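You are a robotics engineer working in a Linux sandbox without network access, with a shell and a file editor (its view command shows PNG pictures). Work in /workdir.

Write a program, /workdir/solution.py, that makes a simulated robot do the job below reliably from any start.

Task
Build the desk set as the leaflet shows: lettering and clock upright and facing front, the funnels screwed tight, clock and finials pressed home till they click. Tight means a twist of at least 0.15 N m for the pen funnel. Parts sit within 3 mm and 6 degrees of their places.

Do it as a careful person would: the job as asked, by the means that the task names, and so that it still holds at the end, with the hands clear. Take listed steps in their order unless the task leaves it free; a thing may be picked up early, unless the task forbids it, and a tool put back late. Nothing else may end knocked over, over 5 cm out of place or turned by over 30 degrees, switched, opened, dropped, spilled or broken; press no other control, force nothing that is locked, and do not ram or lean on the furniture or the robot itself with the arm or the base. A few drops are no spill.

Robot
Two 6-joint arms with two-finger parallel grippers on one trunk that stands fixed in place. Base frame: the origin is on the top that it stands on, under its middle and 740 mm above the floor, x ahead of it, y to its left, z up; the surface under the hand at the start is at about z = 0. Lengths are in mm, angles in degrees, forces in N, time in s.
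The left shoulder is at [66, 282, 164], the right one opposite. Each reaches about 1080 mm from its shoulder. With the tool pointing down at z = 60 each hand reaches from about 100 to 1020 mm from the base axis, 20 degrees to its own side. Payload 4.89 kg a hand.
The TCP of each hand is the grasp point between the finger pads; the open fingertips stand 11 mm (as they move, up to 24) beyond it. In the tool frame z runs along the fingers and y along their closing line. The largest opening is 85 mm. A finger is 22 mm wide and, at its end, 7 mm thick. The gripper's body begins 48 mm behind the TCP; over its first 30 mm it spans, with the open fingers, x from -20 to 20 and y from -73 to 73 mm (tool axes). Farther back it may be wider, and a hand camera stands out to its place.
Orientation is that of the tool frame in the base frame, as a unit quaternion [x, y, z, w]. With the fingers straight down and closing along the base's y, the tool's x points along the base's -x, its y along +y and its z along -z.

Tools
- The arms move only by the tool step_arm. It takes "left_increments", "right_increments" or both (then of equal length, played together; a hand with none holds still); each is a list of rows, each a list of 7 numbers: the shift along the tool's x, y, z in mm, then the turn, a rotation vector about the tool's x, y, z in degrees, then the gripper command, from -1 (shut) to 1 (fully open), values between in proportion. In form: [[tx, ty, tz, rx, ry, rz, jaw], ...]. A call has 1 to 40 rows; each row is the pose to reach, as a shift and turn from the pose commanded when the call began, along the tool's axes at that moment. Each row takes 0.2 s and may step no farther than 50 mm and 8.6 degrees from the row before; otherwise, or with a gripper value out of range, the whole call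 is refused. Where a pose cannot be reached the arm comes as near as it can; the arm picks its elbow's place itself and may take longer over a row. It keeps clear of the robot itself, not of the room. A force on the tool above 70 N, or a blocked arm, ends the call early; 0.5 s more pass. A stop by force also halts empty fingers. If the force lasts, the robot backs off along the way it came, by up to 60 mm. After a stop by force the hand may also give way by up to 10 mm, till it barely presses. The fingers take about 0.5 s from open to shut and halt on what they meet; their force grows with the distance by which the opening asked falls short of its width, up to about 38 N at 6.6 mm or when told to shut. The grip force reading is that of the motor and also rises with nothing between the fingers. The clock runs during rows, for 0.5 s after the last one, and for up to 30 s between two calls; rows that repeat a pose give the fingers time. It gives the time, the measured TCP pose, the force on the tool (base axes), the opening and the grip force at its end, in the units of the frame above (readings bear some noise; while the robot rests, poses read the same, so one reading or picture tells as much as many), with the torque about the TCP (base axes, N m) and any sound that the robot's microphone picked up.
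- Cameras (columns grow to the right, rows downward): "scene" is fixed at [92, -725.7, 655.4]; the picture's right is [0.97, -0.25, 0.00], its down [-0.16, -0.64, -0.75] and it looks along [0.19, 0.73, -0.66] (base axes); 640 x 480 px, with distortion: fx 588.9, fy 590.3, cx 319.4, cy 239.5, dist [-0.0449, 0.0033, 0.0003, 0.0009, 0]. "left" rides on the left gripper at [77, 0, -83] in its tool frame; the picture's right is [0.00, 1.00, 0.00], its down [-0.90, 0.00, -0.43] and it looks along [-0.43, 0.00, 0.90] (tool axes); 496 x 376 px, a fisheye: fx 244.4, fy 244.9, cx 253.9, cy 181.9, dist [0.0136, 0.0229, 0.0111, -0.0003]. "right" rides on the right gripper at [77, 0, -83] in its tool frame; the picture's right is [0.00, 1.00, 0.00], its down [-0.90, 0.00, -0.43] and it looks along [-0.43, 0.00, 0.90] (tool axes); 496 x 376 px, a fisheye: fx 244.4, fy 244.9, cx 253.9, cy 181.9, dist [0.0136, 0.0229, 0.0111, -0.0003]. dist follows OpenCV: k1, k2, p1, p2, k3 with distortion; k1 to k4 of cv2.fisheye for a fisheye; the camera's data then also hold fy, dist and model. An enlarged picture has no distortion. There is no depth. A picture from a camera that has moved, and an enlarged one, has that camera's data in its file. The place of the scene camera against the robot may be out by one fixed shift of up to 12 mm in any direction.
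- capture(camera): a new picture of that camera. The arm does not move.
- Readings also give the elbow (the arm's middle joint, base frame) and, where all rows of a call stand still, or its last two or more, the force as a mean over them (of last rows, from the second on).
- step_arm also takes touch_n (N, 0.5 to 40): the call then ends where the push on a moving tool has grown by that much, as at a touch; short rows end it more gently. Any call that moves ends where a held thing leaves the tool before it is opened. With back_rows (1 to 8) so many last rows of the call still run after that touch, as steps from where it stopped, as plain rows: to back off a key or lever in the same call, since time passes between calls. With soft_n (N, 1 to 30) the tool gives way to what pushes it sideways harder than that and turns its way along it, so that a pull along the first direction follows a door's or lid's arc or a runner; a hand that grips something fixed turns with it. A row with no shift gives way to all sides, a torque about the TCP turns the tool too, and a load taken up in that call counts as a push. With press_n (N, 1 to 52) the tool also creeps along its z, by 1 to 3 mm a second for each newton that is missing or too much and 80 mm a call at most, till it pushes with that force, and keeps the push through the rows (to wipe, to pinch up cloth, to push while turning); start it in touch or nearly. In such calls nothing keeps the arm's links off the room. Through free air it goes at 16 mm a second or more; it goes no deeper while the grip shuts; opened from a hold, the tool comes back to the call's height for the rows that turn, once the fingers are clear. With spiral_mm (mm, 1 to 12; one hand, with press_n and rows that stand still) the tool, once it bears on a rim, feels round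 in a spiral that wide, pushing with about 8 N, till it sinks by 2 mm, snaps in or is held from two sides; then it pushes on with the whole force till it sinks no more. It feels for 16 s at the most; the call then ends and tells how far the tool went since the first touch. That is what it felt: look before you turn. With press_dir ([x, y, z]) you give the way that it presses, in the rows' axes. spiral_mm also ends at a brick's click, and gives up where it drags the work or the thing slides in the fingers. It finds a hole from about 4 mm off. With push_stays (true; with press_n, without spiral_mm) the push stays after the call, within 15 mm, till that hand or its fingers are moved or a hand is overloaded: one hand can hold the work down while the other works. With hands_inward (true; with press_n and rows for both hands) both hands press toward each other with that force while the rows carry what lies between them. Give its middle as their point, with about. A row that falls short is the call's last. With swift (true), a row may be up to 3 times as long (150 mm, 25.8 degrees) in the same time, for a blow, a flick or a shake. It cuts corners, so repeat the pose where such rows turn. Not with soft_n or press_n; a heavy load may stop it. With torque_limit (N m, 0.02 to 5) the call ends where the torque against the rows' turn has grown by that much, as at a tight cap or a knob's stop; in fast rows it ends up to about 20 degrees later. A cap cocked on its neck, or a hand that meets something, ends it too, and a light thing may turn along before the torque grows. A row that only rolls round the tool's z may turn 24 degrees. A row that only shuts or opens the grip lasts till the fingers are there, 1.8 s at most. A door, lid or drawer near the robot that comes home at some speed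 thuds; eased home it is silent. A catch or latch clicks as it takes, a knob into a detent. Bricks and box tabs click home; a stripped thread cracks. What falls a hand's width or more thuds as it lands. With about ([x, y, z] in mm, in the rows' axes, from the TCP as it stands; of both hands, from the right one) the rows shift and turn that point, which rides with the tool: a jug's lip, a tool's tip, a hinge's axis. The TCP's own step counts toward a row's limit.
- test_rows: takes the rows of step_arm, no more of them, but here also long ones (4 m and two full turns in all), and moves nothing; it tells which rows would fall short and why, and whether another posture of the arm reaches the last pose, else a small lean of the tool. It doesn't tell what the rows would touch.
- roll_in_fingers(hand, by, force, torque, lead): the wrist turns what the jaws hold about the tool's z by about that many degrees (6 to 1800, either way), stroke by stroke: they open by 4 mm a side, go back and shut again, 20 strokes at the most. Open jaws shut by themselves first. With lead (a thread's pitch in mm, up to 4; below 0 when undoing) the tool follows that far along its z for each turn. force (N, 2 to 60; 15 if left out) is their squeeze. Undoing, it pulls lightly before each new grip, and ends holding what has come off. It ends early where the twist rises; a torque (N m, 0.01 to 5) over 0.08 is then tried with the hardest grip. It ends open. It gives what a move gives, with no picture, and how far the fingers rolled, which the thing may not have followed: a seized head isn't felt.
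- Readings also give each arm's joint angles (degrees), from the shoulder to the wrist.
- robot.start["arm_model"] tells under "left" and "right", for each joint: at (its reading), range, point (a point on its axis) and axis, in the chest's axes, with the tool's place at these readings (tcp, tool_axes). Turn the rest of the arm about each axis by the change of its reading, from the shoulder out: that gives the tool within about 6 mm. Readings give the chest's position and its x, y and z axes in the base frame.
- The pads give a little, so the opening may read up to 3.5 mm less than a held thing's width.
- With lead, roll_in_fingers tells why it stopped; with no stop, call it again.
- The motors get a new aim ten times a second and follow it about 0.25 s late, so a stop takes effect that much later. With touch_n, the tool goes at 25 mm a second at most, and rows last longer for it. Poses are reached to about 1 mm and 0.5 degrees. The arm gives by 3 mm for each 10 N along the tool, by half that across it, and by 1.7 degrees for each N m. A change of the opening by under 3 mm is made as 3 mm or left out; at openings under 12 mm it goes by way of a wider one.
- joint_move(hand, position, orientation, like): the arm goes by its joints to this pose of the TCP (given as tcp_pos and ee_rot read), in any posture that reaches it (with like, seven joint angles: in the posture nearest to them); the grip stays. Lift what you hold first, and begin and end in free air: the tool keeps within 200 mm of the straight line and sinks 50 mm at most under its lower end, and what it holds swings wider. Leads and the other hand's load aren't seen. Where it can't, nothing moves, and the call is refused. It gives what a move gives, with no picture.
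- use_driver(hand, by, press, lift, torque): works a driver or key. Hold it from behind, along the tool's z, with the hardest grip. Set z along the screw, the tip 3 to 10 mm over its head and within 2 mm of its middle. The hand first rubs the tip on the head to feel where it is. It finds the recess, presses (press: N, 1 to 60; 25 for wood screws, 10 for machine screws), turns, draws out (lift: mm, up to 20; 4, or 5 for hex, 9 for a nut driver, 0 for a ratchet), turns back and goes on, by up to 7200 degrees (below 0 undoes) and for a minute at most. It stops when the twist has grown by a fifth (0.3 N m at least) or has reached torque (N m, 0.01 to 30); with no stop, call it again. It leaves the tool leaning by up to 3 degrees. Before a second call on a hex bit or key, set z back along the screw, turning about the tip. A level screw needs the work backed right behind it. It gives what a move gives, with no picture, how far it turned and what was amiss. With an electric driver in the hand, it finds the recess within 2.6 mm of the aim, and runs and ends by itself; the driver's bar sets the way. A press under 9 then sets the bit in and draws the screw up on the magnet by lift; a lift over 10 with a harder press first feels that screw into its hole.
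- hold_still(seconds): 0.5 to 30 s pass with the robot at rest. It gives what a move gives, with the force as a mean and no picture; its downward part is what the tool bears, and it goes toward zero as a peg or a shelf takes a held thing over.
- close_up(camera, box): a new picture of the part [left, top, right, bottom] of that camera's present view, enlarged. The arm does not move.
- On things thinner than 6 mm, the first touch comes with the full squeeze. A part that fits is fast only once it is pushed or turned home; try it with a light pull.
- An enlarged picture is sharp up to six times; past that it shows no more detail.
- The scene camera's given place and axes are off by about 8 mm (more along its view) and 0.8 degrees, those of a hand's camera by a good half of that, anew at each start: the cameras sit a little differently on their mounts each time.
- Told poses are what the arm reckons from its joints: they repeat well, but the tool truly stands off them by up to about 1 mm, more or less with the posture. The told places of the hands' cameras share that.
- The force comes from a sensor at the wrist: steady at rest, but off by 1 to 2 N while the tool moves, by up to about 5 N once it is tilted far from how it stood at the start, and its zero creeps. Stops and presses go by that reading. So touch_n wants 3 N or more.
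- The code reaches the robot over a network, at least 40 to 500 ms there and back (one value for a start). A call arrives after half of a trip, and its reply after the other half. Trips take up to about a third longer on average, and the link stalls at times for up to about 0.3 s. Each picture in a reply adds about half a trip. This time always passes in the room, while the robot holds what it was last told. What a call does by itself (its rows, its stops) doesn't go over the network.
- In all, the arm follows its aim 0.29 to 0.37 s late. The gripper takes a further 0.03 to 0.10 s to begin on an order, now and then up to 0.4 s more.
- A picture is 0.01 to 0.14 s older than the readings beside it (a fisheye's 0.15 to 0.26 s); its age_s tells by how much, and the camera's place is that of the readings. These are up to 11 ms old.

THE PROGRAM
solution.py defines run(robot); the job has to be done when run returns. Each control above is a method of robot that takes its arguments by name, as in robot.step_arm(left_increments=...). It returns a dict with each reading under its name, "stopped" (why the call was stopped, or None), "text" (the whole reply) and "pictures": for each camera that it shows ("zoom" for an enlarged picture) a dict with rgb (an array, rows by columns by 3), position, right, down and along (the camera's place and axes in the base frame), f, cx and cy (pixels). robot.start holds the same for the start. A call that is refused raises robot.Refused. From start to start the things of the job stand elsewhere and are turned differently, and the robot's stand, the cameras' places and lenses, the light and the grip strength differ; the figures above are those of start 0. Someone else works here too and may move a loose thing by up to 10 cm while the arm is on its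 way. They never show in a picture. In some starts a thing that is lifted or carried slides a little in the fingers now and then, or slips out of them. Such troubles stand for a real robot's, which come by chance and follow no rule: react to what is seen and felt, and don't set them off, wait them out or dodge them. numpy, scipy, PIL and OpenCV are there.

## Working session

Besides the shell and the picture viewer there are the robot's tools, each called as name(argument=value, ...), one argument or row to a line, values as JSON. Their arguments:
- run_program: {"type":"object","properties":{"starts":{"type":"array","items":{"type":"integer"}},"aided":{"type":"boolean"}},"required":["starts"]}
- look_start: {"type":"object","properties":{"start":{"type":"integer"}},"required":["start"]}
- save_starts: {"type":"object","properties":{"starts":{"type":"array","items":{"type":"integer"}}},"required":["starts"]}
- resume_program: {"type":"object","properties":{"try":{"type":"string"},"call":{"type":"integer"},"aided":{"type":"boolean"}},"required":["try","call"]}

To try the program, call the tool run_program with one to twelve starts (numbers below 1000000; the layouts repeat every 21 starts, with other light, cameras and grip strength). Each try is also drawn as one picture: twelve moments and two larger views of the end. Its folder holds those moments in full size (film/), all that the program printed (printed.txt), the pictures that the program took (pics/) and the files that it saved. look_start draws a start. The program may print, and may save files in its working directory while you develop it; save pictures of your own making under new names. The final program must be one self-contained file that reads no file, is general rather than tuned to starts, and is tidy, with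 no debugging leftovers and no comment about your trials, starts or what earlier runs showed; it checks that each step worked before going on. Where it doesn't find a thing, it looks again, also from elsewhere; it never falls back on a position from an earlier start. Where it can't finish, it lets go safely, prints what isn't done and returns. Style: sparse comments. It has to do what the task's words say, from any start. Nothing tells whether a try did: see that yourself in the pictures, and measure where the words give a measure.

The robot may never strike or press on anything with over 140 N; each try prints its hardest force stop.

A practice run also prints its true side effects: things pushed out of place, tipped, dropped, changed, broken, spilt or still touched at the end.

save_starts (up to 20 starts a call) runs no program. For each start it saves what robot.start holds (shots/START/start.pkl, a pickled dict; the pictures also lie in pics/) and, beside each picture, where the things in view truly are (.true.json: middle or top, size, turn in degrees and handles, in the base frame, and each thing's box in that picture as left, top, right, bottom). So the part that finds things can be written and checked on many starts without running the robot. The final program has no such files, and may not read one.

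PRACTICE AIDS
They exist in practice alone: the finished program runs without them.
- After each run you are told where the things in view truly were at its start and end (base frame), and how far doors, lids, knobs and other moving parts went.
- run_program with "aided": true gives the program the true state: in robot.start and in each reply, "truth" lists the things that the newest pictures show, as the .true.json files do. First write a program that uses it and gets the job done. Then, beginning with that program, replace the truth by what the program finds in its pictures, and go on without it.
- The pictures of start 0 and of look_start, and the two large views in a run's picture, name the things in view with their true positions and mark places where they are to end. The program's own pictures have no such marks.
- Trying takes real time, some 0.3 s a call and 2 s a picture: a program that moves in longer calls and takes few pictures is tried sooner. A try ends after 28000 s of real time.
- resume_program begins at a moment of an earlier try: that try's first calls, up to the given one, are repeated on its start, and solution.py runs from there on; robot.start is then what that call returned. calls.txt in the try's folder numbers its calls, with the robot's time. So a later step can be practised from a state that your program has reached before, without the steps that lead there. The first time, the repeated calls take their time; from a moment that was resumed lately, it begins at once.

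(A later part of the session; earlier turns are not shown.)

```bash
cd /workdir; head -50 runs/004_start3/printed.txt; ls runs/004_start3; cat > dev/mont.py <<'E'
import cv2,numpy as np,pickle,sys
def mont(ims,out,cols=3,names=None,size=None):
    ims=[np.array(i) for i in ims]
    if size: ims=[cv2.resize(i,(size,int(size*i.shape[0]/i.shape[1])),interpolation=cv2.INTER_AREA) for i in ims]
    H=max(i.shape[0] for i in ims); W=max(i.shape[1] for i in ims)
    rows=(len(ims)+cols-1)//cols; o=np.zeros((rows*H,cols*W,3),np.uint8)
    for k,i in enumerate(ims):
        i=np.ascontiguousarray(i)
        if names: cv2.putText(i,str(names[k]),(4,16),0,.55,(255,255,0),1,cv2.LINE_AA)
        o[k//cols*H:k//cols*H+i.shape[0],k%cols*W:k%cols*W+i.shape[1]]=i
    cv2.imwrite(out,o[:,:,::-1])
if __name__=='__main__':
    d=pickle.load(open(sys.argv[1],'rb')); n=sys.argv[3].split(',') if len(sys.argv)>3 else list(d)
    mont([d[k]['rgb'] for k in n],sys.argv[2],names=n)
E
python3 dev/mont.py runs/004_start3/x1.pkl pics/a.png pil1a,pil2a,signa,pil1b,pil2b,signb,pil1c,pil2c,signc;python3 dev/mont.py runs/004_start3/x1.pkl pics/b.png pens,case,clock2,base,base2,base3,base4,board,finl,fin,fun,ros
```

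```text
None
go right [ 450 -420  330] err [-0.9  0.2 -0.3] [ 0.23 -0.11  0.11] None [] 0.8 [-20.2, -17.4, 0.0, 107.1, 89.8, 89.8, -20.3]
t: 2.0
left_tcp_pos: [589.2, 268.7, 273.2]
left_ee_rot: [0.001, 1.0, 0.0, 0.0]
left_force: [-0.1, 0.1, 0.1]
left_wrist_torque: [-0.01, -0.02, 0.0]
left_gripper_width: 85.2
left_grasp_force: 0.1
left_joint angles: [1.9, 6.5, 0.0, 93.9, 100.5, 90.0, 1.8]
left_elbow: [107.9, 410.9, 586.0]
right_tcp_pos: [449.1, -419.8, 329.7]
right_ee_rot: [-0.001, 1.0, 0.002, 0.001]
right_force: [-0.2, 0.2, 0.2]
right_wrist_torque: [-0.05, -0.01, 0.0]
right_gripper_width: 85.2
right_grasp_force: 0.1
right_joint angles: [-20.2, -17.4, 0.0, 107.1, 89.8, 89.8, -20.3]
right_elbow: [-57.0, -370.0, 569.9]
right joints allow a turn about the tool's z of: [190.0, -150.0]
chest position: [-0.2, -0.1, 164.1]
chest axes: [[1.0, -0.0001, 0.0], [0.0001, 1.0, 0.0], [0.0, 0.0, 1.0]]
dict_keys(['stopped', 'text', 't', 'left_tcp_pos', 'left_ee_rot', 'left_force', 'left_wrist_torque', 'left_gripper_width', 'left_grasp_force', 'left_joint angles', 'left_elbow', 'right_tcp_pos', 'right_ee_rot', 'right_force', 'right_wrist_torque', 'right_gripper_width', 'right_grasp_force', 'right_joint angles', 'right_elbow', "right joints allow a turn about the tool's z of", 'chest position', 'chest axes', 'pictures'])
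go left [150 232 260] err [ 0.1  0.4 -0.6] [ 0.   -0.34  0.  ] None [] 1.1 [24.4, -50.5, 0.0, 130.7, 80.5, 90.1, 24.4]
go left [150 232 130] err [-1.  -0.9  0.8] [ 0.11  0.23 -0.11] None [] 0.6 [24.9, -50.1, 0.0, 149.4, 99.2, 90.0, 24.8]
pil1a [247, 204, 331, 288] 5.26 times; it has an f, cx and cy of its own 1284.9 44.1 -116.4 (496, 496, 3) 0.9
pil2a [176, 195, 263, 282] 5.16 times; it has an f, cx and cy of its own 1261.6 442.7 -67.8 (496, 496, 3) 0.5
signa [193, 235, 296, 337] 3.90 times; it has an f, cx and cy of its own 952.4 291.8 -209.8 (496, 496, 3) 0.5
go left [150 232 260] err [ 0.5  0.5 -1.2] [-0.23  0.11  0.  ] None [] 0.6 [23.8, -50.5, 0.0, 130.7, 80.2, 89.8, 23.8]
go left [198 180 260] err [0.4 0.3 0.6] [ 0.16 -0.    0.16] None [] 1.2 [31.2, -35.8, 0.0, 126.7, 90.7, 90.2, 121.4]
go left [198 180 130] err [-0.6 -0.2  0.2] [-0.   -0.16  0.16] None [] 0.5 [31.3, -30.7, 0.0, 144.4, 113.7, 90.1, 121.5]
pil1b [209, 230, 287, 309] 5.41 times; it has an f, cx and cy of its own 1321.7 283.6 -262.7 (496, 496, 3) 0.8
pil2b [211, 170, 305, 264] 5.02 times; it has an f, cx and cy of its own 1228.1 225.5 61.6 (496, 496, 3) 0.5
signb [107, 160, 230, 283] 3.26 times; it has an f, cx and cy of its own 796.9 574.3 90.7 (496, 496, 3) 0.5
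go left [198 180 260] err [ 0.9 -0.7 -0.1] [ 0.    0.   -0.32] None [] 0.6 [31.1, -35.8, 0.0, 126.8, 91.0, 90.0, 120.9]
go left [198 285 260] err [-0.7  0.4 -0.2] [-0.16  0.32  0.16] None [] 1.8 [0.1, -53.9, 0.0, 130.9, 76.8, 89.9, -89.8]
go left [198 285 130] err [ 0.   0.4 69.3] [-0.16 -0.    0.16] None [] 0.7 [0.1, -55.8, 0.0, 140.2, 84.4, 89.9, -89.8]
pil1c [222, 144, 293, 214] 6.89 times; it has an f, cx and cy of its own 1683.6 222.5 268.4 (496, 496, 3) 0.5
pil2c [218, 193, 281, 256] 7.56 times; it has an f, cx and cy of its own 1846.8 282.2 -84.1 (496, 496, 3) 0.5
signc [270, 156, 364, 250] 4.74 times; it has an f, cx and cy of its own 1157.8 -76.5 136.7 (496, 496, 3) 0.5
go left [198 285 260] err [ 0.1  0.4 -0.5] [-0.08 -0.08  0.16] None [] 0.4 [0.1, -54.1, 0.0, 131.1, 77.1, 89.9, -89.7]
go left [300 222 220] err [-0.6 -1.1 -0.1] [ 0.11  0.23 -0.34] None [] 1.0 [14.3, -28.5, 0.0, 129.6, 100.8, 90.0, 13.9]
pens [147, 103, 339, 294] 2.28 times; it has an f, cx and cy of its own 557.9 279.0 200.8 (496, 496, 3) 0.8
go left [300  68 220] err [ 0.7  0.4 -0.2] [0.34 0.11 0.11] None [] 0.6 [37.4, -9.1, 0.0, 117.1, 107.8, 90.2, 37.5]
go left [290  68  80] err [ 0.4 -0.7 -0.4] [-0.11 -0.23  0.11] None [] 0.6 [38.4, 1.6, 0.0, 131.4, 133.3, 90.1, 38.5]
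case [157, 71, 350, 264] 2.28 times; it has an f, cx and cy of its own 556.3 248.9 288.0 (496, 496, 3) 0.6
go left [405  68  70] err [0.  0.3 0.2] [-0.23 -0.11  0.11] None [] 0.5 [29.7, 11.9, 0.0, 121.3, 133.3, 89.9, 29.8]
clock [198, 111, 309, 222] 4.28 times; it has an f, cx and cy of its own 1045.7 249.7 318.3 (496, 496, 3) 0.6
go left [420  68  35] err [0.6 0.1 0.7] [ 0.34  0.34 -0.34] None [] 0.4 [29.0, 17.2, 0.0, 120.8, 137.6, 90.1, 28.6]
clock2 [179, 91, 326, 237] 3.13 times; it has an f, cx and cy of its own 764.9 252.9 310.9 (496, 496, 3) 0.7
calls.txt
film
film.png
pics
printed.txt
solution.py
x1.pkl
```

View /workdir/pics/a.png

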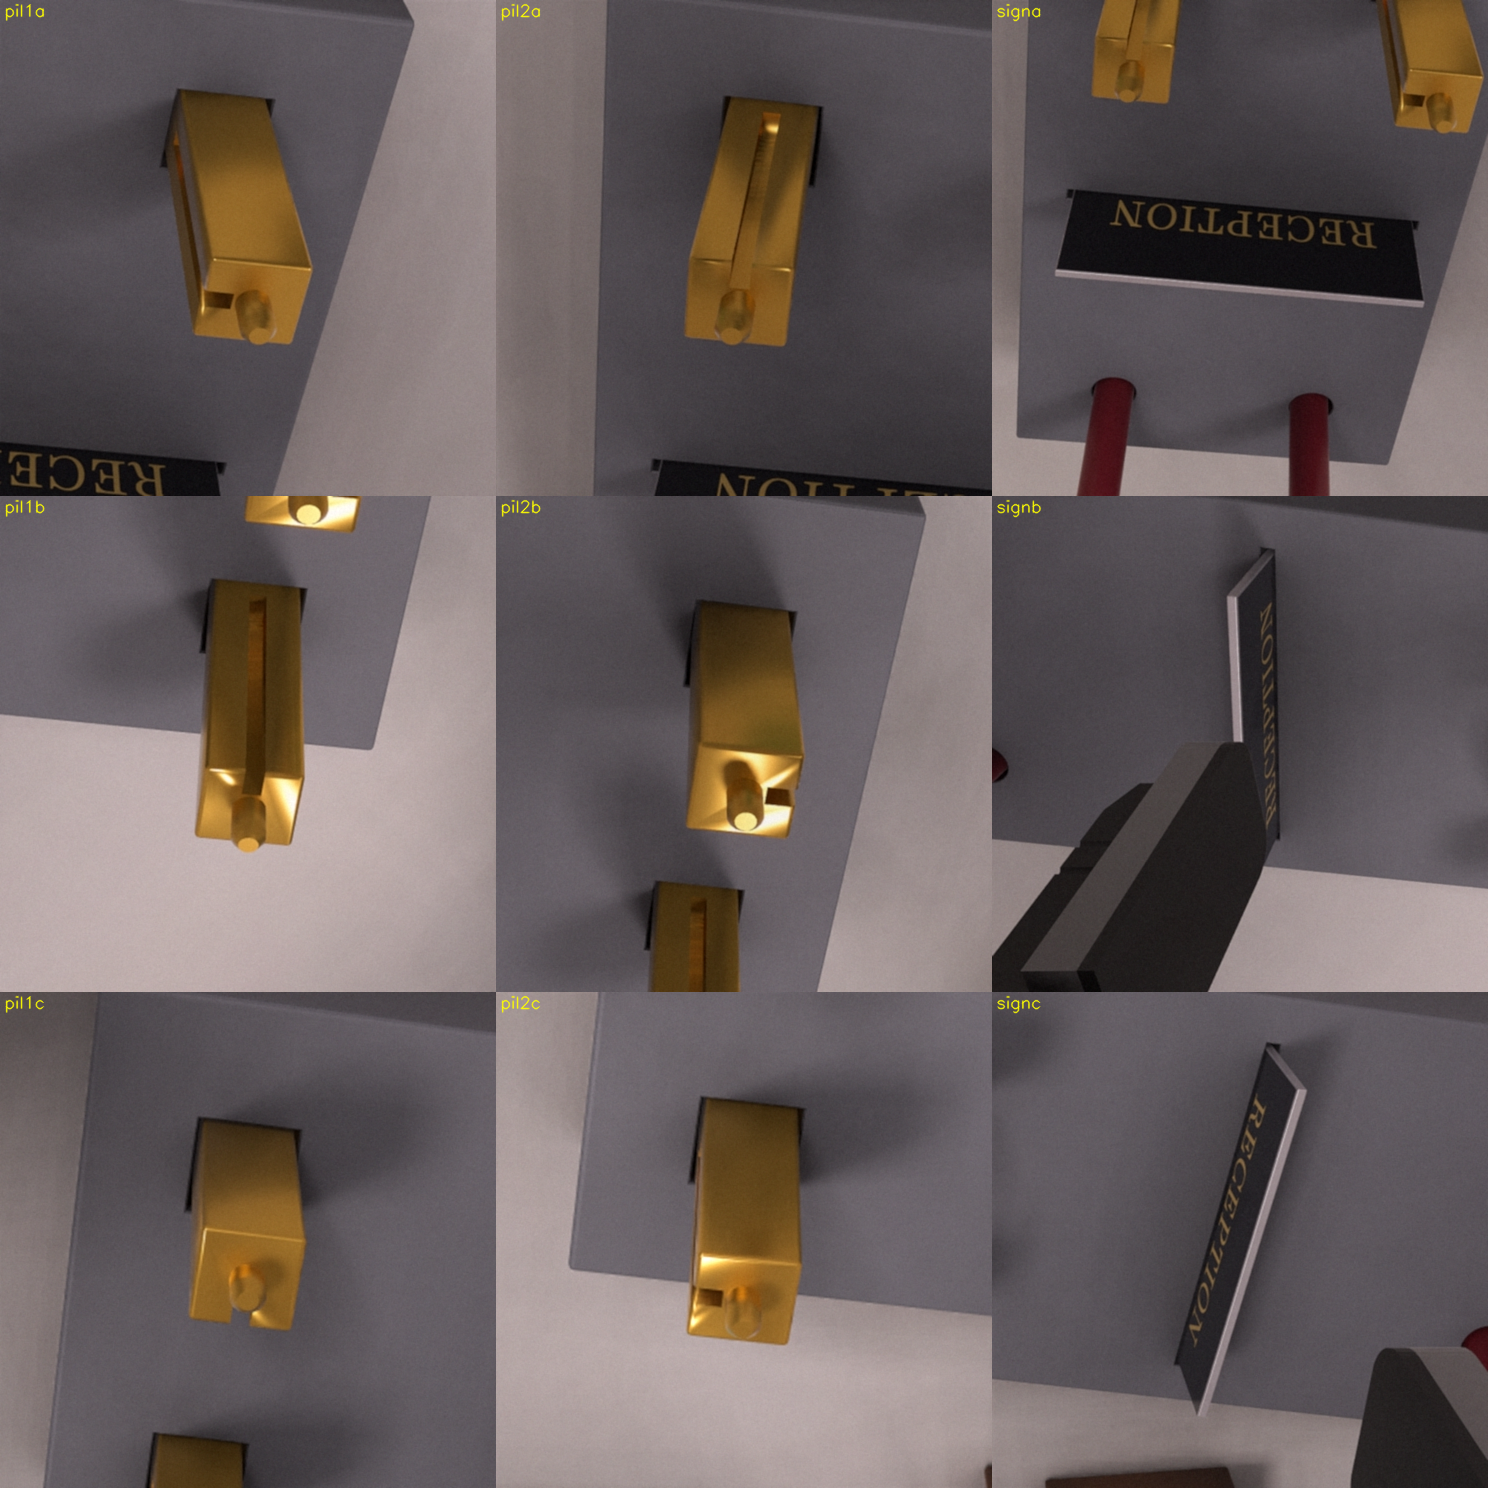

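View /workdir/pics/b.png

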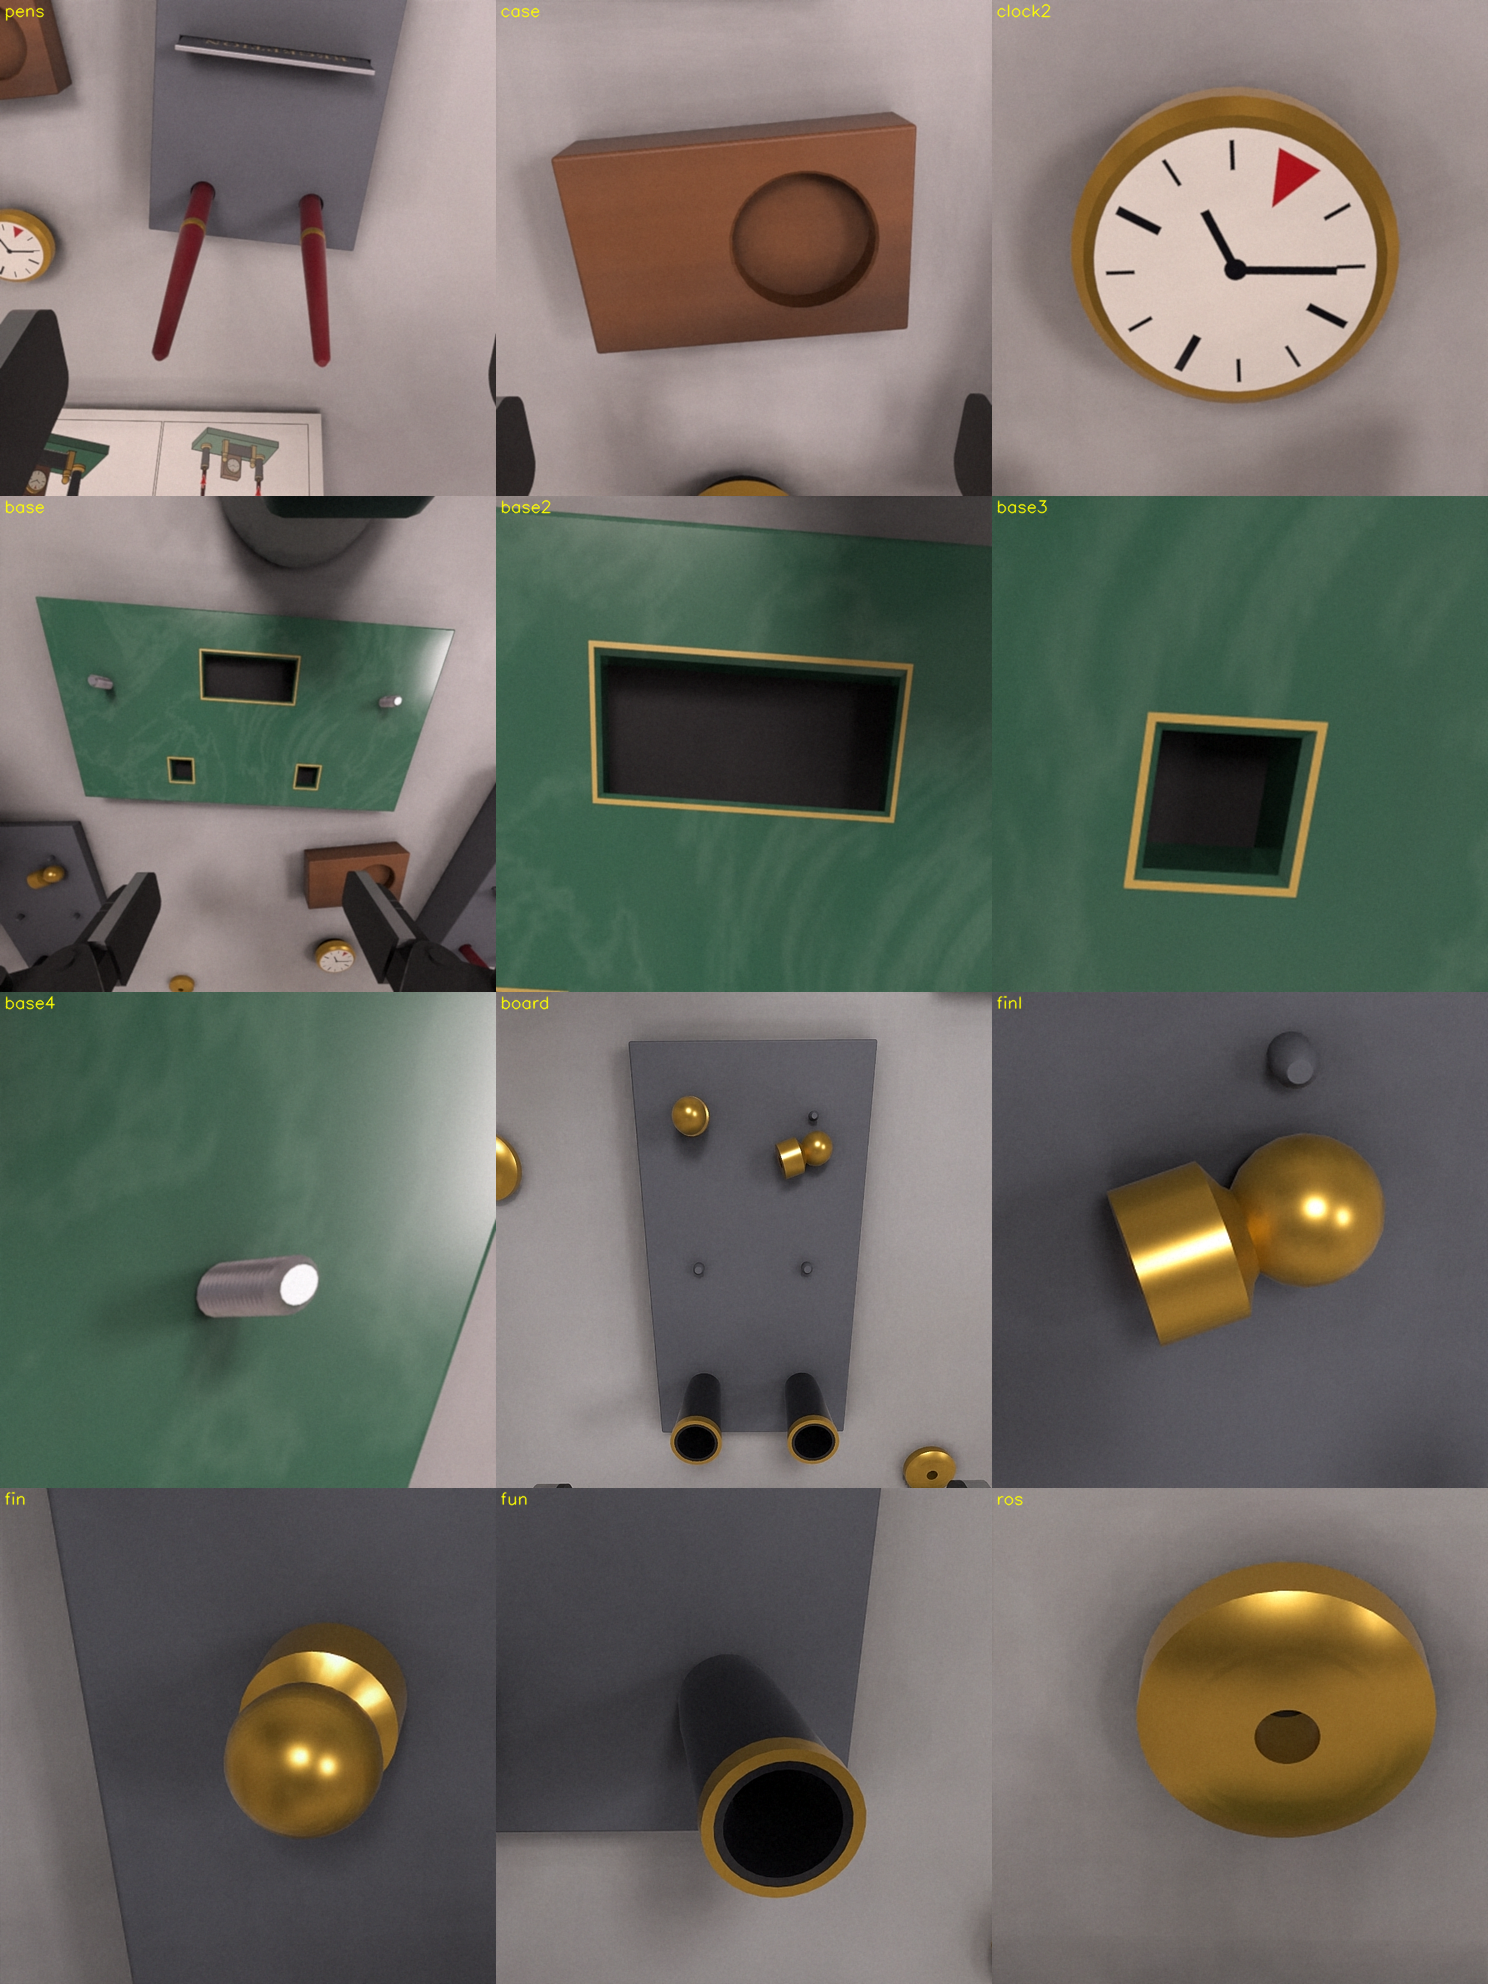

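```bash
cd /workdir; cat > dev/x2.py <<'E'
import numpy as np, cv2, time, pickle
from scipy.spatial.transform import Rotation as Rot
np.set_printoptions(precision=2,suppress=True,linewidth=200)
class X:
    def __init__(s,robot):
        s.robot=robot; s.r=robot.start; s.saved={}; s.cmd={h:s.pose(h) for h in ('left','right')}
    def pose(s,h): return np.array(s.r[h+'_tcp_pos']),Rot.from_quat(s.r[h+'_ee_rot'])
    def rep(s,h,tag):
        p1,R1=s.pose(h); p,R=s.cmd[h]
        print(tag,h,np.round(p,1),'err',np.round(p1-p,2),np.round(np.degrees((R1*R.inv()).as_rotvec()),2),s.r['stopped'],'F',s.r[h+'_force'],'w',s.r[h+'_gripper_width'],s.r[h+'_grasp_force'],'t',s.r['t'])
    def go(s,h,p,R,jaw=1,hold=0,step=45,**kw):
        p=np.array(p,float);p0,R0=s.cmd[h]; d=R0.inv().apply(p-p0); w=np.degrees((R0.inv()*R).as_rotvec())
        n=max(1,int(np.ceil(max(np.linalg.norm(d)/step,np.linalg.norm(w)/8))))
        rows=[[*(d*k/n),*(w*k/n),jaw] for k in range(1,n+1)]; rows+=rows[-1:]*hold
        s.r=s.robot.step_arm(**{h+'_increments':rows},**kw); s.cmd[h]=(p,R); s.rep(h,'go')
    def still(s,h,t=1):
        s.r=s.robot.hold_still(seconds=t); s.rep(h,'still')
def down(yaw): return Rot.from_euler('z',yaw,degrees=True)*Rot.from_quat([0,1,0,0])
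def run(robot):
    x=X(robot); h='left'
    x.go(h,[500,400,200],down(0)); x.still(h); x.still(h)
    x.go(h,[500,400,200],down(0)); x.go(h,[500,400,200],down(0),hold=3)
    for k in range(1,6): x.go(h,[500+.3*k,400,200],down(0))
    for k in range(1,6): x.go(h,[500,400+.3*k,200],down(0))
    for k in range(4):
        x.go(h,[450,400,100],down(0),hold=3); x.go(h,[500,400,200],down(0),hold=3)
    x.go(h,[450,400,100],down(0))
    for k in range(5): x.go(h,[450,400,90-10*k],down(0),step=5)
    for jaw in (1,0.5,0,-0.5,-0.8,-1):
        x.go(h,[450,400,35],down(0),jaw=jaw,hold=4)
        x.saved[f'f{jaw}']=robot.capture(camera=h)['pictures'][h]
        x.go(h,[450,400,0],down(0),jaw=jaw,step=2,touch_n=4); print(x.r['text'] if jaw==1 else '')
        p,R=x.pose(h); print('  touch',jaw,p); x.still(h)
        x.go(h,[450,400,0],down(0),jaw=jaw); print('   after zero move',x.pose(h)[0])
        x.cmd[h]=x.pose(h)
    x.go(h,[450,400,200],down(0),jaw=1,hold=3)
    t=robot.test_rows(left_increments=[[250,-115,70,0,0,0,1],[400,-400,150,0,0,0,1]]); print(t['text'],t.keys())
    pickle.dump(x.saved,open('x.pkl','wb'))
E
cp dev/x2.py solution.py
```

```text
(no output)
```

run_program(
  starts=[3],
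  aided=true,
)

```text
start 3: the program ran to its end; ended at 83 s after 61 calls; force stops 0; side effects: none; picture: runs/005_start3/film.png
truly, at the start (base frame, mm): marble base middle [135.0, -31.0, 20.0], turned 86.0 degrees; brass rosette middle [448.0, -121.0, 5.0], turned 38.0 degrees; desk pen middle [350.0, 237.0, 81.0], turned -98.0 degrees; slotted pillar middle [202.0, 260.0, 51.0], turned -98.0 degrees; brass rosette middle [265.0, -367.0, 5.0], turned 14.0 degrees; desk pen middle [344.0, 183.0, 81.0], turned -98.0 degrees; slotted pillar middle [194.0, 204.0, 51.0], turned 172.0 degrees; engraved sign middle [272.0, 222.0, 41.0], turned -98.0 degrees; clock case middle [271.0, 67.0, 11.0], turned 5.0 degrees; pen funnel middle [384.0, -207.0, 42.0], turned -90.0 degrees; ball finial middle [259.0, -210.0, 19.0], turned 22.0 degrees; pen funnel middle [384.0, -263.0, 42.0], turned -90.0 degrees; ball finial middle [244.0, -263.0, 25.0], turned -90.0 degrees; clock insert middle [386.0, 68.0, 9.0], turned 61.0 degrees; desk set leaflet middle [614.0, 36.0, 133.0], turned -93.0 degrees; trim board middle [314.0, -235.0, 11.0], turned -90.0 degrees
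truly, at the end (base frame, mm): marble base middle [135.0, -31.0, 20.0], turned 86.0 degrees; brass rosette middle [448.0, -121.0, 5.0], turned 38.0 degrees; desk pen middle [350.0, 237.0, 81.0], turned -98.0 degrees; slotted pillar middle [202.0, 260.0, 51.0], turned -98.0 degrees; brass rosette middle [265.0, -367.0, 5.0], turned 14.0 degrees; desk pen middle [344.0, 183.0, 81.0], turned -98.0 degrees; slotted pillar middle [194.0, 204.0, 51.0], turned 172.0 degrees; engraved sign middle [272.0, 222.0, 41.0], turned -98.0 degrees; clock case middle [271.0, 67.0, 11.0], turned 5.0 degrees; pen funnel middle [384.0, -207.0, 42.0], turned -90.0 degrees; ball finial middle [259.0, -210.0, 19.0], turned 22.0 degrees; pen funnel middle [384.0, -263.0, 42.0], turned -90.0 degrees; ball finial middle [244.0, -263.0, 25.0], turned -90.0 degrees; clock insert middle [386.0, 68.0, 9.0], turned 61.0 degrees; desk set leaflet middle [614.0, 36.0, 133.0], turned -93.0 degrees; desk set rack middle [272.0, 222.0, 18.0], turned -98.0 degrees
0.] None F [-0.4, -0.2, 0.9] w 42.4 0.1 t 60.0
go left [450. 400.   0.] err [ 0.1 -0.2 22.1] [0. 0. 0.] None F [-0.3, -0.1, 1.0] w 42.4 0.2 t 60.9
   after zero move [450.1 399.8  22.1]
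go left [450. 400.  35.] err [-0.2 -0.4  0.2] [0. 0. 0.] None F [-0.3, 0.1, 0.0] w 20.8 0.3 t 62.7
go left [450. 400.   0.] err [-0.1 -0.3 24.1] [0. 0. 0.] stopped in row 8 (left hand): the force on the tool changed by as much as was asked; the commanded pose now lies on the row's line, as far along as the tool got F [-0.1, -0.1, 2.1] w 20.8 0.2 t 64.9

  touch -0.5 [449.9 399.7  24.1]
still left [450. 400.   0.] err [-0.1 -0.3 24.1] [0. 0. 0.] None F [-0.1, 0.0, 1.5] w 20.8 0.0 t 66.5
go left [450. 400.   0.] err [-0.1 -0.3 24.1] [0. 0. 0.] None F [-0.6, 0.3, 1.3] w 20.8 0.0 t 67.4
   after zero move [449.9 399.7  24.1]
go left [450. 400.  35.] err [-0.2 -0.4 -0.2] [0. 0. 0.] None F [-0.4, -0.4, 0.0] w 8.0 0.1 t 69.2
go left [450. 400.   0.] err [ 0.1  0.4 24.5] [0. 0. 0.] stopped in row 8 (left hand): the force on the tool changed by as much as was asked; the commanded pose now lies on the row's line, as far along as the tool got F [-0.1, 0.0, 1.5] w 8.0 0.1 t 71.4

  touch -0.8 [450.1 400.4  24.5]
still left [450. 400.   0.] err [ 0.   0.4 24.5] [0. 0. 0.] None F [0.2, 0.1, 1.1] w 8.0 0.2 t 73.0
go left [450. 400.   0.] err [ 0.   0.4 24.5] [0. 0. 0.] None F [-0.2, -0.1, 1.0] w 8.0 0.1 t 73.9
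   after zero move [450.  400.4  24.5]
go left [450. 400.  35.] err [-0.1 -0.5 -0.3] [0. 0. 0.] None F [-0.5, 0.6, -0.2] w 0.0 20.0 t 75.7
go left [450. 400.   0.] err [ 0.2 -0.6 24. ] [0. 0. 0.] stopped in row 8 (left hand): the force on the tool changed by as much as was asked; the commanded pose now lies on the row's line, as far along as the tool got F [-0.5, 0.0, 1.1] w 0.0 20.1 t 77.9

  touch -1 [450.2 399.4  24. ]
still left [450. 400.   0.] err [ 0.2 -0.6 24. ] [0. 0. 0.] None F [-0.3, -0.3, 0.9] w 0.0 19.8 t 79.5
go left [450. 400.   0.] err [ 0.2 -0.6 24. ] [0. 0. 0.] None F [-0.4, 0.2, 1.2] w 0.0 19.9 t 80.4
   after zero move [450.2 399.4  24. ]
go left [450. 400. 200.] err [-0.8  0.1  0.1] [0.11 0.   0.  ] None F [-0.4, 0.1, 0.0] w 85.2 0.1 t 82.5
left hand would fall short: row 1, 2 (row 1: the arm would meet the robot's body; short by 25.0 mm and 0.0 degrees; no clear posture reaches the last pose from here; it does with the tool turned by [-30.0, 0.0, 0.0] degrees about the base axes) dict_keys(['stopped', 'text', 'left hand would fall short', 'truth', 'pictures'])
```

```bash
cd /workdir; head -45 $(ls -d runs/* | tail -1)/printed.txt
```

```text
go left [500. 400. 200.] err [-0.3 -0.2 -0.3] [-0.11 -0.11 -0.11] None F [0.3, -0.5, 0.1] w 85.2 0.1 t 1.7
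still left [500. 400. 200.] err [-0.2 -0.3 -0.3] [ 0.    0.   -0.11] None F [-0.2, -0.4, 0.3] w 85.2 0.1 t 3.2
still left [500. 400. 200.] err [-0.2 -0.3 -0.3] [ 0.    0.   -0.11] None F [-0.2, -0.6, 0.5] w 85.2 0.1 t 4.8
go left [500. 400. 200.] err [-0.2 -0.3 -0.3] [ 0.    0.   -0.11] None F [-0.3, -0.3, 0.4] w 85.2 0.1 t 5.8
go left [500. 400. 200.] err [-0.2 -0.3 -0.3] [ 0.    0.   -0.11] None F [-0.2, -0.5, 0.4] w 85.2 0.1 t 7.3
go left [500.3 400.  200. ] err [-0.5 -0.3 -0.3] [ 0.    0.   -0.11] None F [-0.1, -0.6, 0.4] w 85.2 0.0 t 8.2
go left [500.6 400.  200. ] err [ 0.  -0.4 -0.2] [ 0.    0.   -0.11] None F [-0.2, -0.1, 0.5] w 85.2 0.0 t 9.2
go left [500.9 400.  200. ] err [-0.4 -0.4 -0.2] [ 0.    0.   -0.11] None F [-0.1, -0.1, 0.4] w 85.2 0.1 t 10.1
go left [501.2 400.  200. ] err [-0.7 -0.4 -0.2] [ 0.    0.   -0.11] None F [-0.2, -0.3, 0.3] w 85.2 0.1 t 11.1
go left [501.5 400.  200. ] err [ 0.2 -0.6 -0.1] [ 0.    0.   -0.11] None F [-0.2, 0.0, 0.3] w 85.2 0.1 t 12.0
go left [500.  400.3 200. ] err [-0.2 -0.6 -0.2] [ 0.    0.   -0.11] None F [0.0, -0.1, 0.5] w 85.2 0.1 t 12.9
go left [500.  400.6 200. ] err [-0.1  0.  -0.2] [ 0.    0.   -0.11] None F [-0.1, 0.1, 0.4] w 85.2 0.0 t 13.9
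go left [500.  400.9 200. ] err [-0.1 -0.3 -0.2] [ 0.    0.   -0.11] None F [0.1, 0.3, 0.2] w 85.2 0.0 t 14.8
go left [500.  401.2 200. ] err [ 0.  -0.6 -0.2] [ 0.    0.   -0.11] None F [-0.1, 0.1, 0.3] w 85.2 0.1 t 15.8
go left [500.  401.5 200. ] err [ 0.   0.  -0.3] [ 0.    0.   -0.11] None F [0.0, -0.1, -0.1] w 85.2 0.1 t 16.7
go left [450. 400. 100.] err [ 0.1 -0.5 -0.3] [ 0.    0.   -0.11] None F [0.0, 0.1, 0.8] w 85.2 0.0 t 18.7
go left [500. 400. 200.] err [ 0.  -0.4 -0.4] [ 0.    0.   -0.11] None F [-0.7, -0.5, -0.2] w 85.2 0.0 t 20.6
go left [450. 400. 100.] err [-0.5 -0.7  0.3] [ 0.    0.   -0.11] None F [-0.4, 0.1, 0.9] w 85.2 0.1 t 22.5
go left [500. 400. 200.] err [-0.5 -0.2  0.2] [ 0.    0.   -0.11] None F [-0.9, -0.2, -0.1] w 85.2 0.1 t 24.5
go left [450. 400. 100.] err [-0.4 -0.2 -0.3] [ 0.    0.   -0.11] None F [-0.1, -0.5, 0.8] w 85.2 0.1 t 26.4
go left [500. 400. 200.] err [ 0.  -0.3 -0.3] [ 0.    0.   -0.11] None F [-0.6, -0.4, -0.6] w 85.2 0.1 t 28.4
go left [450. 400. 100.] err [-0.3 -0.8 -0.1] [ 0.    0.   -0.11] None F [-0.2, -0.1, 0.7] w 85.2 0.1 t 30.3
go left [500. 400. 200.] err [-0.3 -0.3 -0.1] [ 0.    0.   -0.11] None F [-0.7, 0.0, -0.1] w 85.2 0.0 t 32.3
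go left [450. 400. 100.] err [ 0.  -0.4  0.2] [-0.11 -0.11  0.  ] None F [0.0, 0.1, 0.3] w 85.2 0.0 t 33.6
go left [450. 400.  90.] err [-0.3 -0.2  0.5] [ 0.    0.   -0.11] None F [-0.2, 0.1, 1.0] w 85.2 0.1 t 34.7
go left [450. 400.  80.] err [-0.4 -0.5  0.3] [ 0.    0.   -0.11] None F [-0.7, 0.2, 1.3] w 85.2 0.0 t 35.9
go left [450. 400.  70.] err [-0.7 -0.3 -0.3] [ 0.    0.   -0.11] None F [-0.3, 0.0, 0.7] w 85.2 0.1 t 37.0
go left [450. 400.  60.] err [ 0.5 -0.3 -0.1] [ 0.    0.   -0.11] None F [-0.3, 0.0, 0.7] w 85.2 0.0 t 38.2
go left [450. 400.  50.] err [-0.1 -0.6  0.1] [ 0.    0.   -0.11] None F [-0.4, -0.2, 0.5] w 85.2 0.0 t 39.3
go left [450. 400.  35.] err [ 0.  -0.7 -0.1] [ 0.    0.   -0.11] None F [-0.4, 0.0, 0.6] w 85.2 0.1 t 41.0
go left [450. 400.   0.] err [ 0.  -0.5 11.1] [ 0.    0.   -0.11] stopped in row 15 (left hand): the force on the tool changed by as much as was asked; the commanded pose now lies on the row's line, as far along as the tool got F [-0.1, 0.1, 1.3] w 85.2 0.1 t 44.6
t: 44.6
left_tcp_pos: [450.0, 399.5, 11.1]
left_ee_rot: [0.001, 1.0, 0.0, 0.0]
left_force: [-0.1, 0.1, 1.3]
left_wrist_torque: [-0.01, -0.07, -0.02]
left_gripper_width: 85.2
left_grasp_force: 0.1
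left_joint angles: [-17.1, 7.9, 0.0, 140.0, 147.9, 90.0, -17.1]
left_elbow: [118.1, 430.0, 585.1]
right_tcp_pos: [523.9, -200.5, 257.2]
right_ee_rot: [-0.001, 1.0, 0.0, 0.0]
right_force: [-0.2, -0.3, -0.2]
right_wrist_torque: [0.05, -0.02, 0.0]
right_gripper_width: 85.2
```

```bash
cd /workdir; grep -E "touch|w 6" runs/005_start3/printed.txt | cut -c1-150; python3 dev/mont.py runs/005_start3/x.pkl pics/a.png; python3 - <<'E'
import pickle
d=pickle.load(open('/workdir/runs/005_start3/x.pkl','rb'))
for k,v in d.items(): print(k,v['position'],v['right'],v['along'])
E
```

```text
  touch 1 [450.  399.5  11.1]
go left [450. 400.  35.] err [0.2 0.4 0. ] [ 0.    0.   -0.11] None F [-0.7, -0.1, 0.0] w 64.3 0.1 t 48.9
go left [450. 400.   0.] err [ 0.1  0.4 17.9] [ 0.    0.   -0.11] stopped in row 11 (left hand): the force on the tool changed by as much as was asked
  touch 0.5 [450.1 400.4  17.9]
still left [450. 400.   0.] err [ 0.1  0.5 17.9] [0. 0. 0.] None F [-0.8, -0.1, 1.5] w 64.3 0.6 t 53.3
go left [450. 400.   0.] err [ 0.2  0.5 17.9] [0. 0. 0.] None F [-0.5, 0.0, 1.1] w 64.3 0.4 t 54.3
  touch 0 [450.1 399.8  22.1]
  touch -0.5 [449.9 399.7  24.1]
  touch -0.8 [450.1 400.4  24.5]
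  touch -1 [450.2 399.4  24. ]
f1 [373.5 399.2 117.4] [-0.e+00  1.e+00  4.e-04] [ 4.306e-01  4.000e-04 -9.025e-01]
f0.5 [373.5 399.8 117.2] [0.e+00 1.e+00 5.e-04] [ 4.303e-01  4.000e-04 -9.027e-01]
f0 [373.3 399.1 116.7] [-2.e-04  1.e+00  7.e-04] [ 4.302e-01  7.000e-04 -9.027e-01]
f-0.5 [373.  399.1 117.3] [-1.e-04  1.e+00  6.e-04] [ 4.307e-01  6.000e-04 -9.025e-01]
f-0.8 [373.1 399.1 117. ] [0.e+00 1.e+00 2.e-04] [ 4.303e-01  2.000e-04 -9.027e-01]
f-1 [373.2 399.  117. ] [-1.e-04  1.e+00  2.e-04] [ 4.303e-01  3.000e-04 -9.026e-01]
```

View /workdir/pics/a.png

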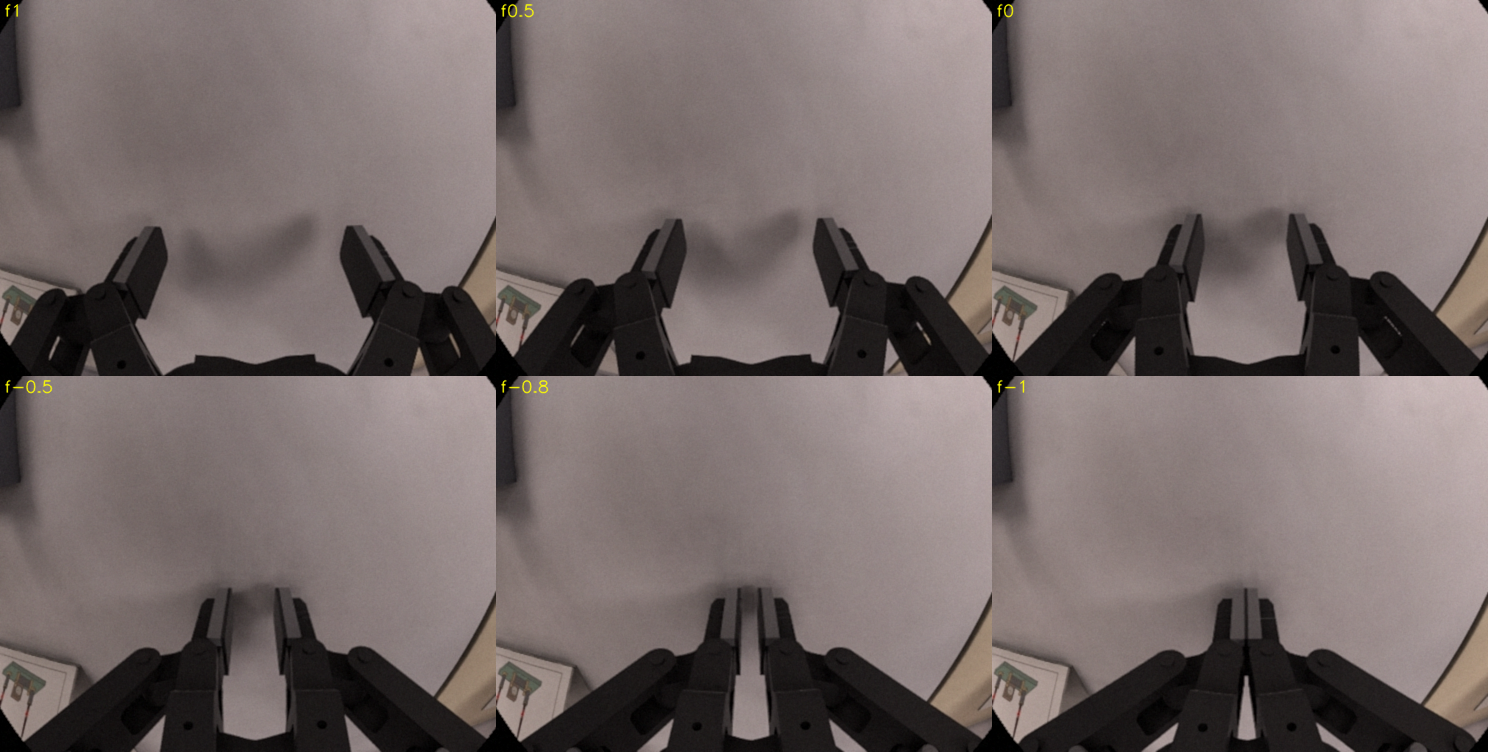

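```bash
cd /workdir; python3 - <<'E'
import pickle,numpy as np
from scipy.spatial.transform import Rotation as Rot
np.set_printoptions(precision=4,suppress=True,linewidth=200)
A=[]
for s in range(20):
    d=pickle.load(open(f'shots/{s}/start.pkl','rb'))
    for h in ('left','right'):
        p=d['pictures'][h]; m=d['arm_model'][h]; R=np.array(m['tool_axes']).T
        t=np.array(m['tcp'])+[0,0,164]
        A.append(np.r_[R.T@(p['position']-d[h+'_tcp_pos']),R.T@(p['position']-t),R.T@p['along'],R.T@p['right'],np.array(d[h+'_tcp_pos'])-t])
A=np.array(A);print(A.mean(0));print(A.std(0))
E
cat > dev/p1_core.py <<'E'
"""Builds the desk set in the leaflet's order with two arms, guided by the hand cameras."""
import itertools

import cv2
import numpy as np
from scipy.ndimage import gaussian_filter1d, map_coordinates
from scipy.optimize import least_squares
from scipy.spatial.transform import Rotation

X, Y, Z = np.eye(3)


class Trouble(Exception):
    """A step did not work; the caller may try it again."""


# ---------------------------------------------------------------- frames

def frame(p=(0, 0, 0), R=np.eye(3)):
    T = np.eye(4)
    T[:3, :3], T[:3, 3] = R, p
    return T


def shift(x=0.0, y=0.0, z=0.0):
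    return frame((x, y, z))


def turn(axis, degrees):
    return frame(R=cv2.Rodrigues(np.asarray(axis, float) * np.radians(degrees))[0])


def inv(T):
    return frame(-T[:3, :3].T @ T[:3, 3], T[:3, :3].T)


def apply(T, points):
    return np.asarray(points, float) @ T[:3, :3].T + T[:3, 3]


def unit(v):
    return v / (np.linalg.norm(v, axis=-1, keepdims=True) + 1e-12)


def rotvec(R):
    return np.degrees(Rotation.from_matrix(R[:3, :3]).as_rotvec())


def twist(v):
    """The frame with shift v[:3] and rotation vector v[3:] (degrees)."""
    return frame(v[:3], turn(v[3:], 1)[:3, :3])


def untwist(T):
    return np.r_[T[:3, 3], rotvec(T)]


def moved(T, v):
    return frame(T[:3, 3] + v, T[:3, :3])


def yaw_of(T):
    return np.degrees(np.arctan2(T[1, 0], T[0, 0]))


def angle_between(a, b):
    return np.degrees(np.arccos(np.clip(unit(a) @ unit(b), -1, 1)))


def wrap(degrees, period=360):
    return (degrees + period / 2) % period - period / 2


def heading(degrees):
    return np.array([np.cos(np.radians(degrees)), np.sin(np.radians(degrees)), 0])


def upright(p, yaw=0.0):
    return frame(p) @ turn(Z, yaw)


DOWN = turn(Y, 180)


def line(A, B, step=45.0, degrees=8.0):
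    """Poses from A (left out) to B, no farther apart than the given steps."""
    v = untwist(inv(A) @ B)
    n = int(np.ceil(max(np.linalg.norm(v[:3]) / step, np.linalg.norm(v[3:]) / degrees, 1)))
    return [A @ twist(v * k / n) for k in range(1, n + 1)]
E
cat > dev/ov.py <<'E'
import sys; sys.path.insert(0,'/workdir/dev')
from p1_core import *
import pickle
from mont import mont
def proj(p,P):
    R=np.c_[p['right'],p['down'],p['along']]; c=(np.array(P,float)-p['position'])@R
    K=np.array([[p['f'],0,p['cx']],[0,p.get('fy',p['f']),p['cy']],[0,0,1.]])
    if p.get('model')=='fisheye': return cv2.fisheye.projectPoints(c[None],np.zeros(3),np.zeros(3),K,np.array(p['dist']))[0][0]
    return cv2.projectPoints(c,np.zeros(3),np.zeros(3),K,np.array(p.get('dist',np.zeros(5))))[0][:,0]
def drawbox(im,p,T,lo,hi,col=(255,0,0)):
    c=np.array(list(itertools.product(*zip(lo,hi))),float)
    for i in range(8):
        for j in range(i):
            if bin(i^j).count('1')==1:
                uv=proj(p,apply(T,np.linspace(c[i],c[j],12))); cv2.polylines(im,[np.int32(uv*8)],False,col,1,cv2.LINE_AA,3)
if __name__=='__main__':
    ims=[]
    for s in (11,16,7,13,6,10):
        p=pickle.load(open(f'/workdir/shots/{s}/start.pkl','rb'))['pictures']['scene']; im=p['rgb'].copy()
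        drawbox(im,p,np.eye(4),(-45,-45,0),(45,45,60))
        drawbox(im,p,np.eye(4),(-110,-25,90),(65,25,110),(0,255,0))
        drawbox(im,p,shift(0,0,100)@turn(Y,-22),(-20,-20,0),(20,20,900),(255,255,0))
        ims.append(im)
    mont(ims,'/workdir/pics/a.png')
E
python3 dev/ov.py
```

```text
[ 76.7124   0.2181 -82.9528  76.6924   0.2681 -82.9128  -0.4302   0.0002   0.9027   0.0003   1.      -0.0001   0.02     0.05    -0.04  ]
[0.5124 0.5695 0.6671 0.5236 0.551  0.6526 0.0008 0.0008 0.0004 0.0008 0.     0.0009 0.1364 0.136  0.1179]/workdir/dev/ov.py:15: RuntimeWarning: invalid value encountered in cast
  uv=proj(p,apply(T,np.linspace(c[i],c[j],12))); cv2.polylines(im,[np.int32(uv*8)],False,col,1,cv2.LINE_AA,3)
```

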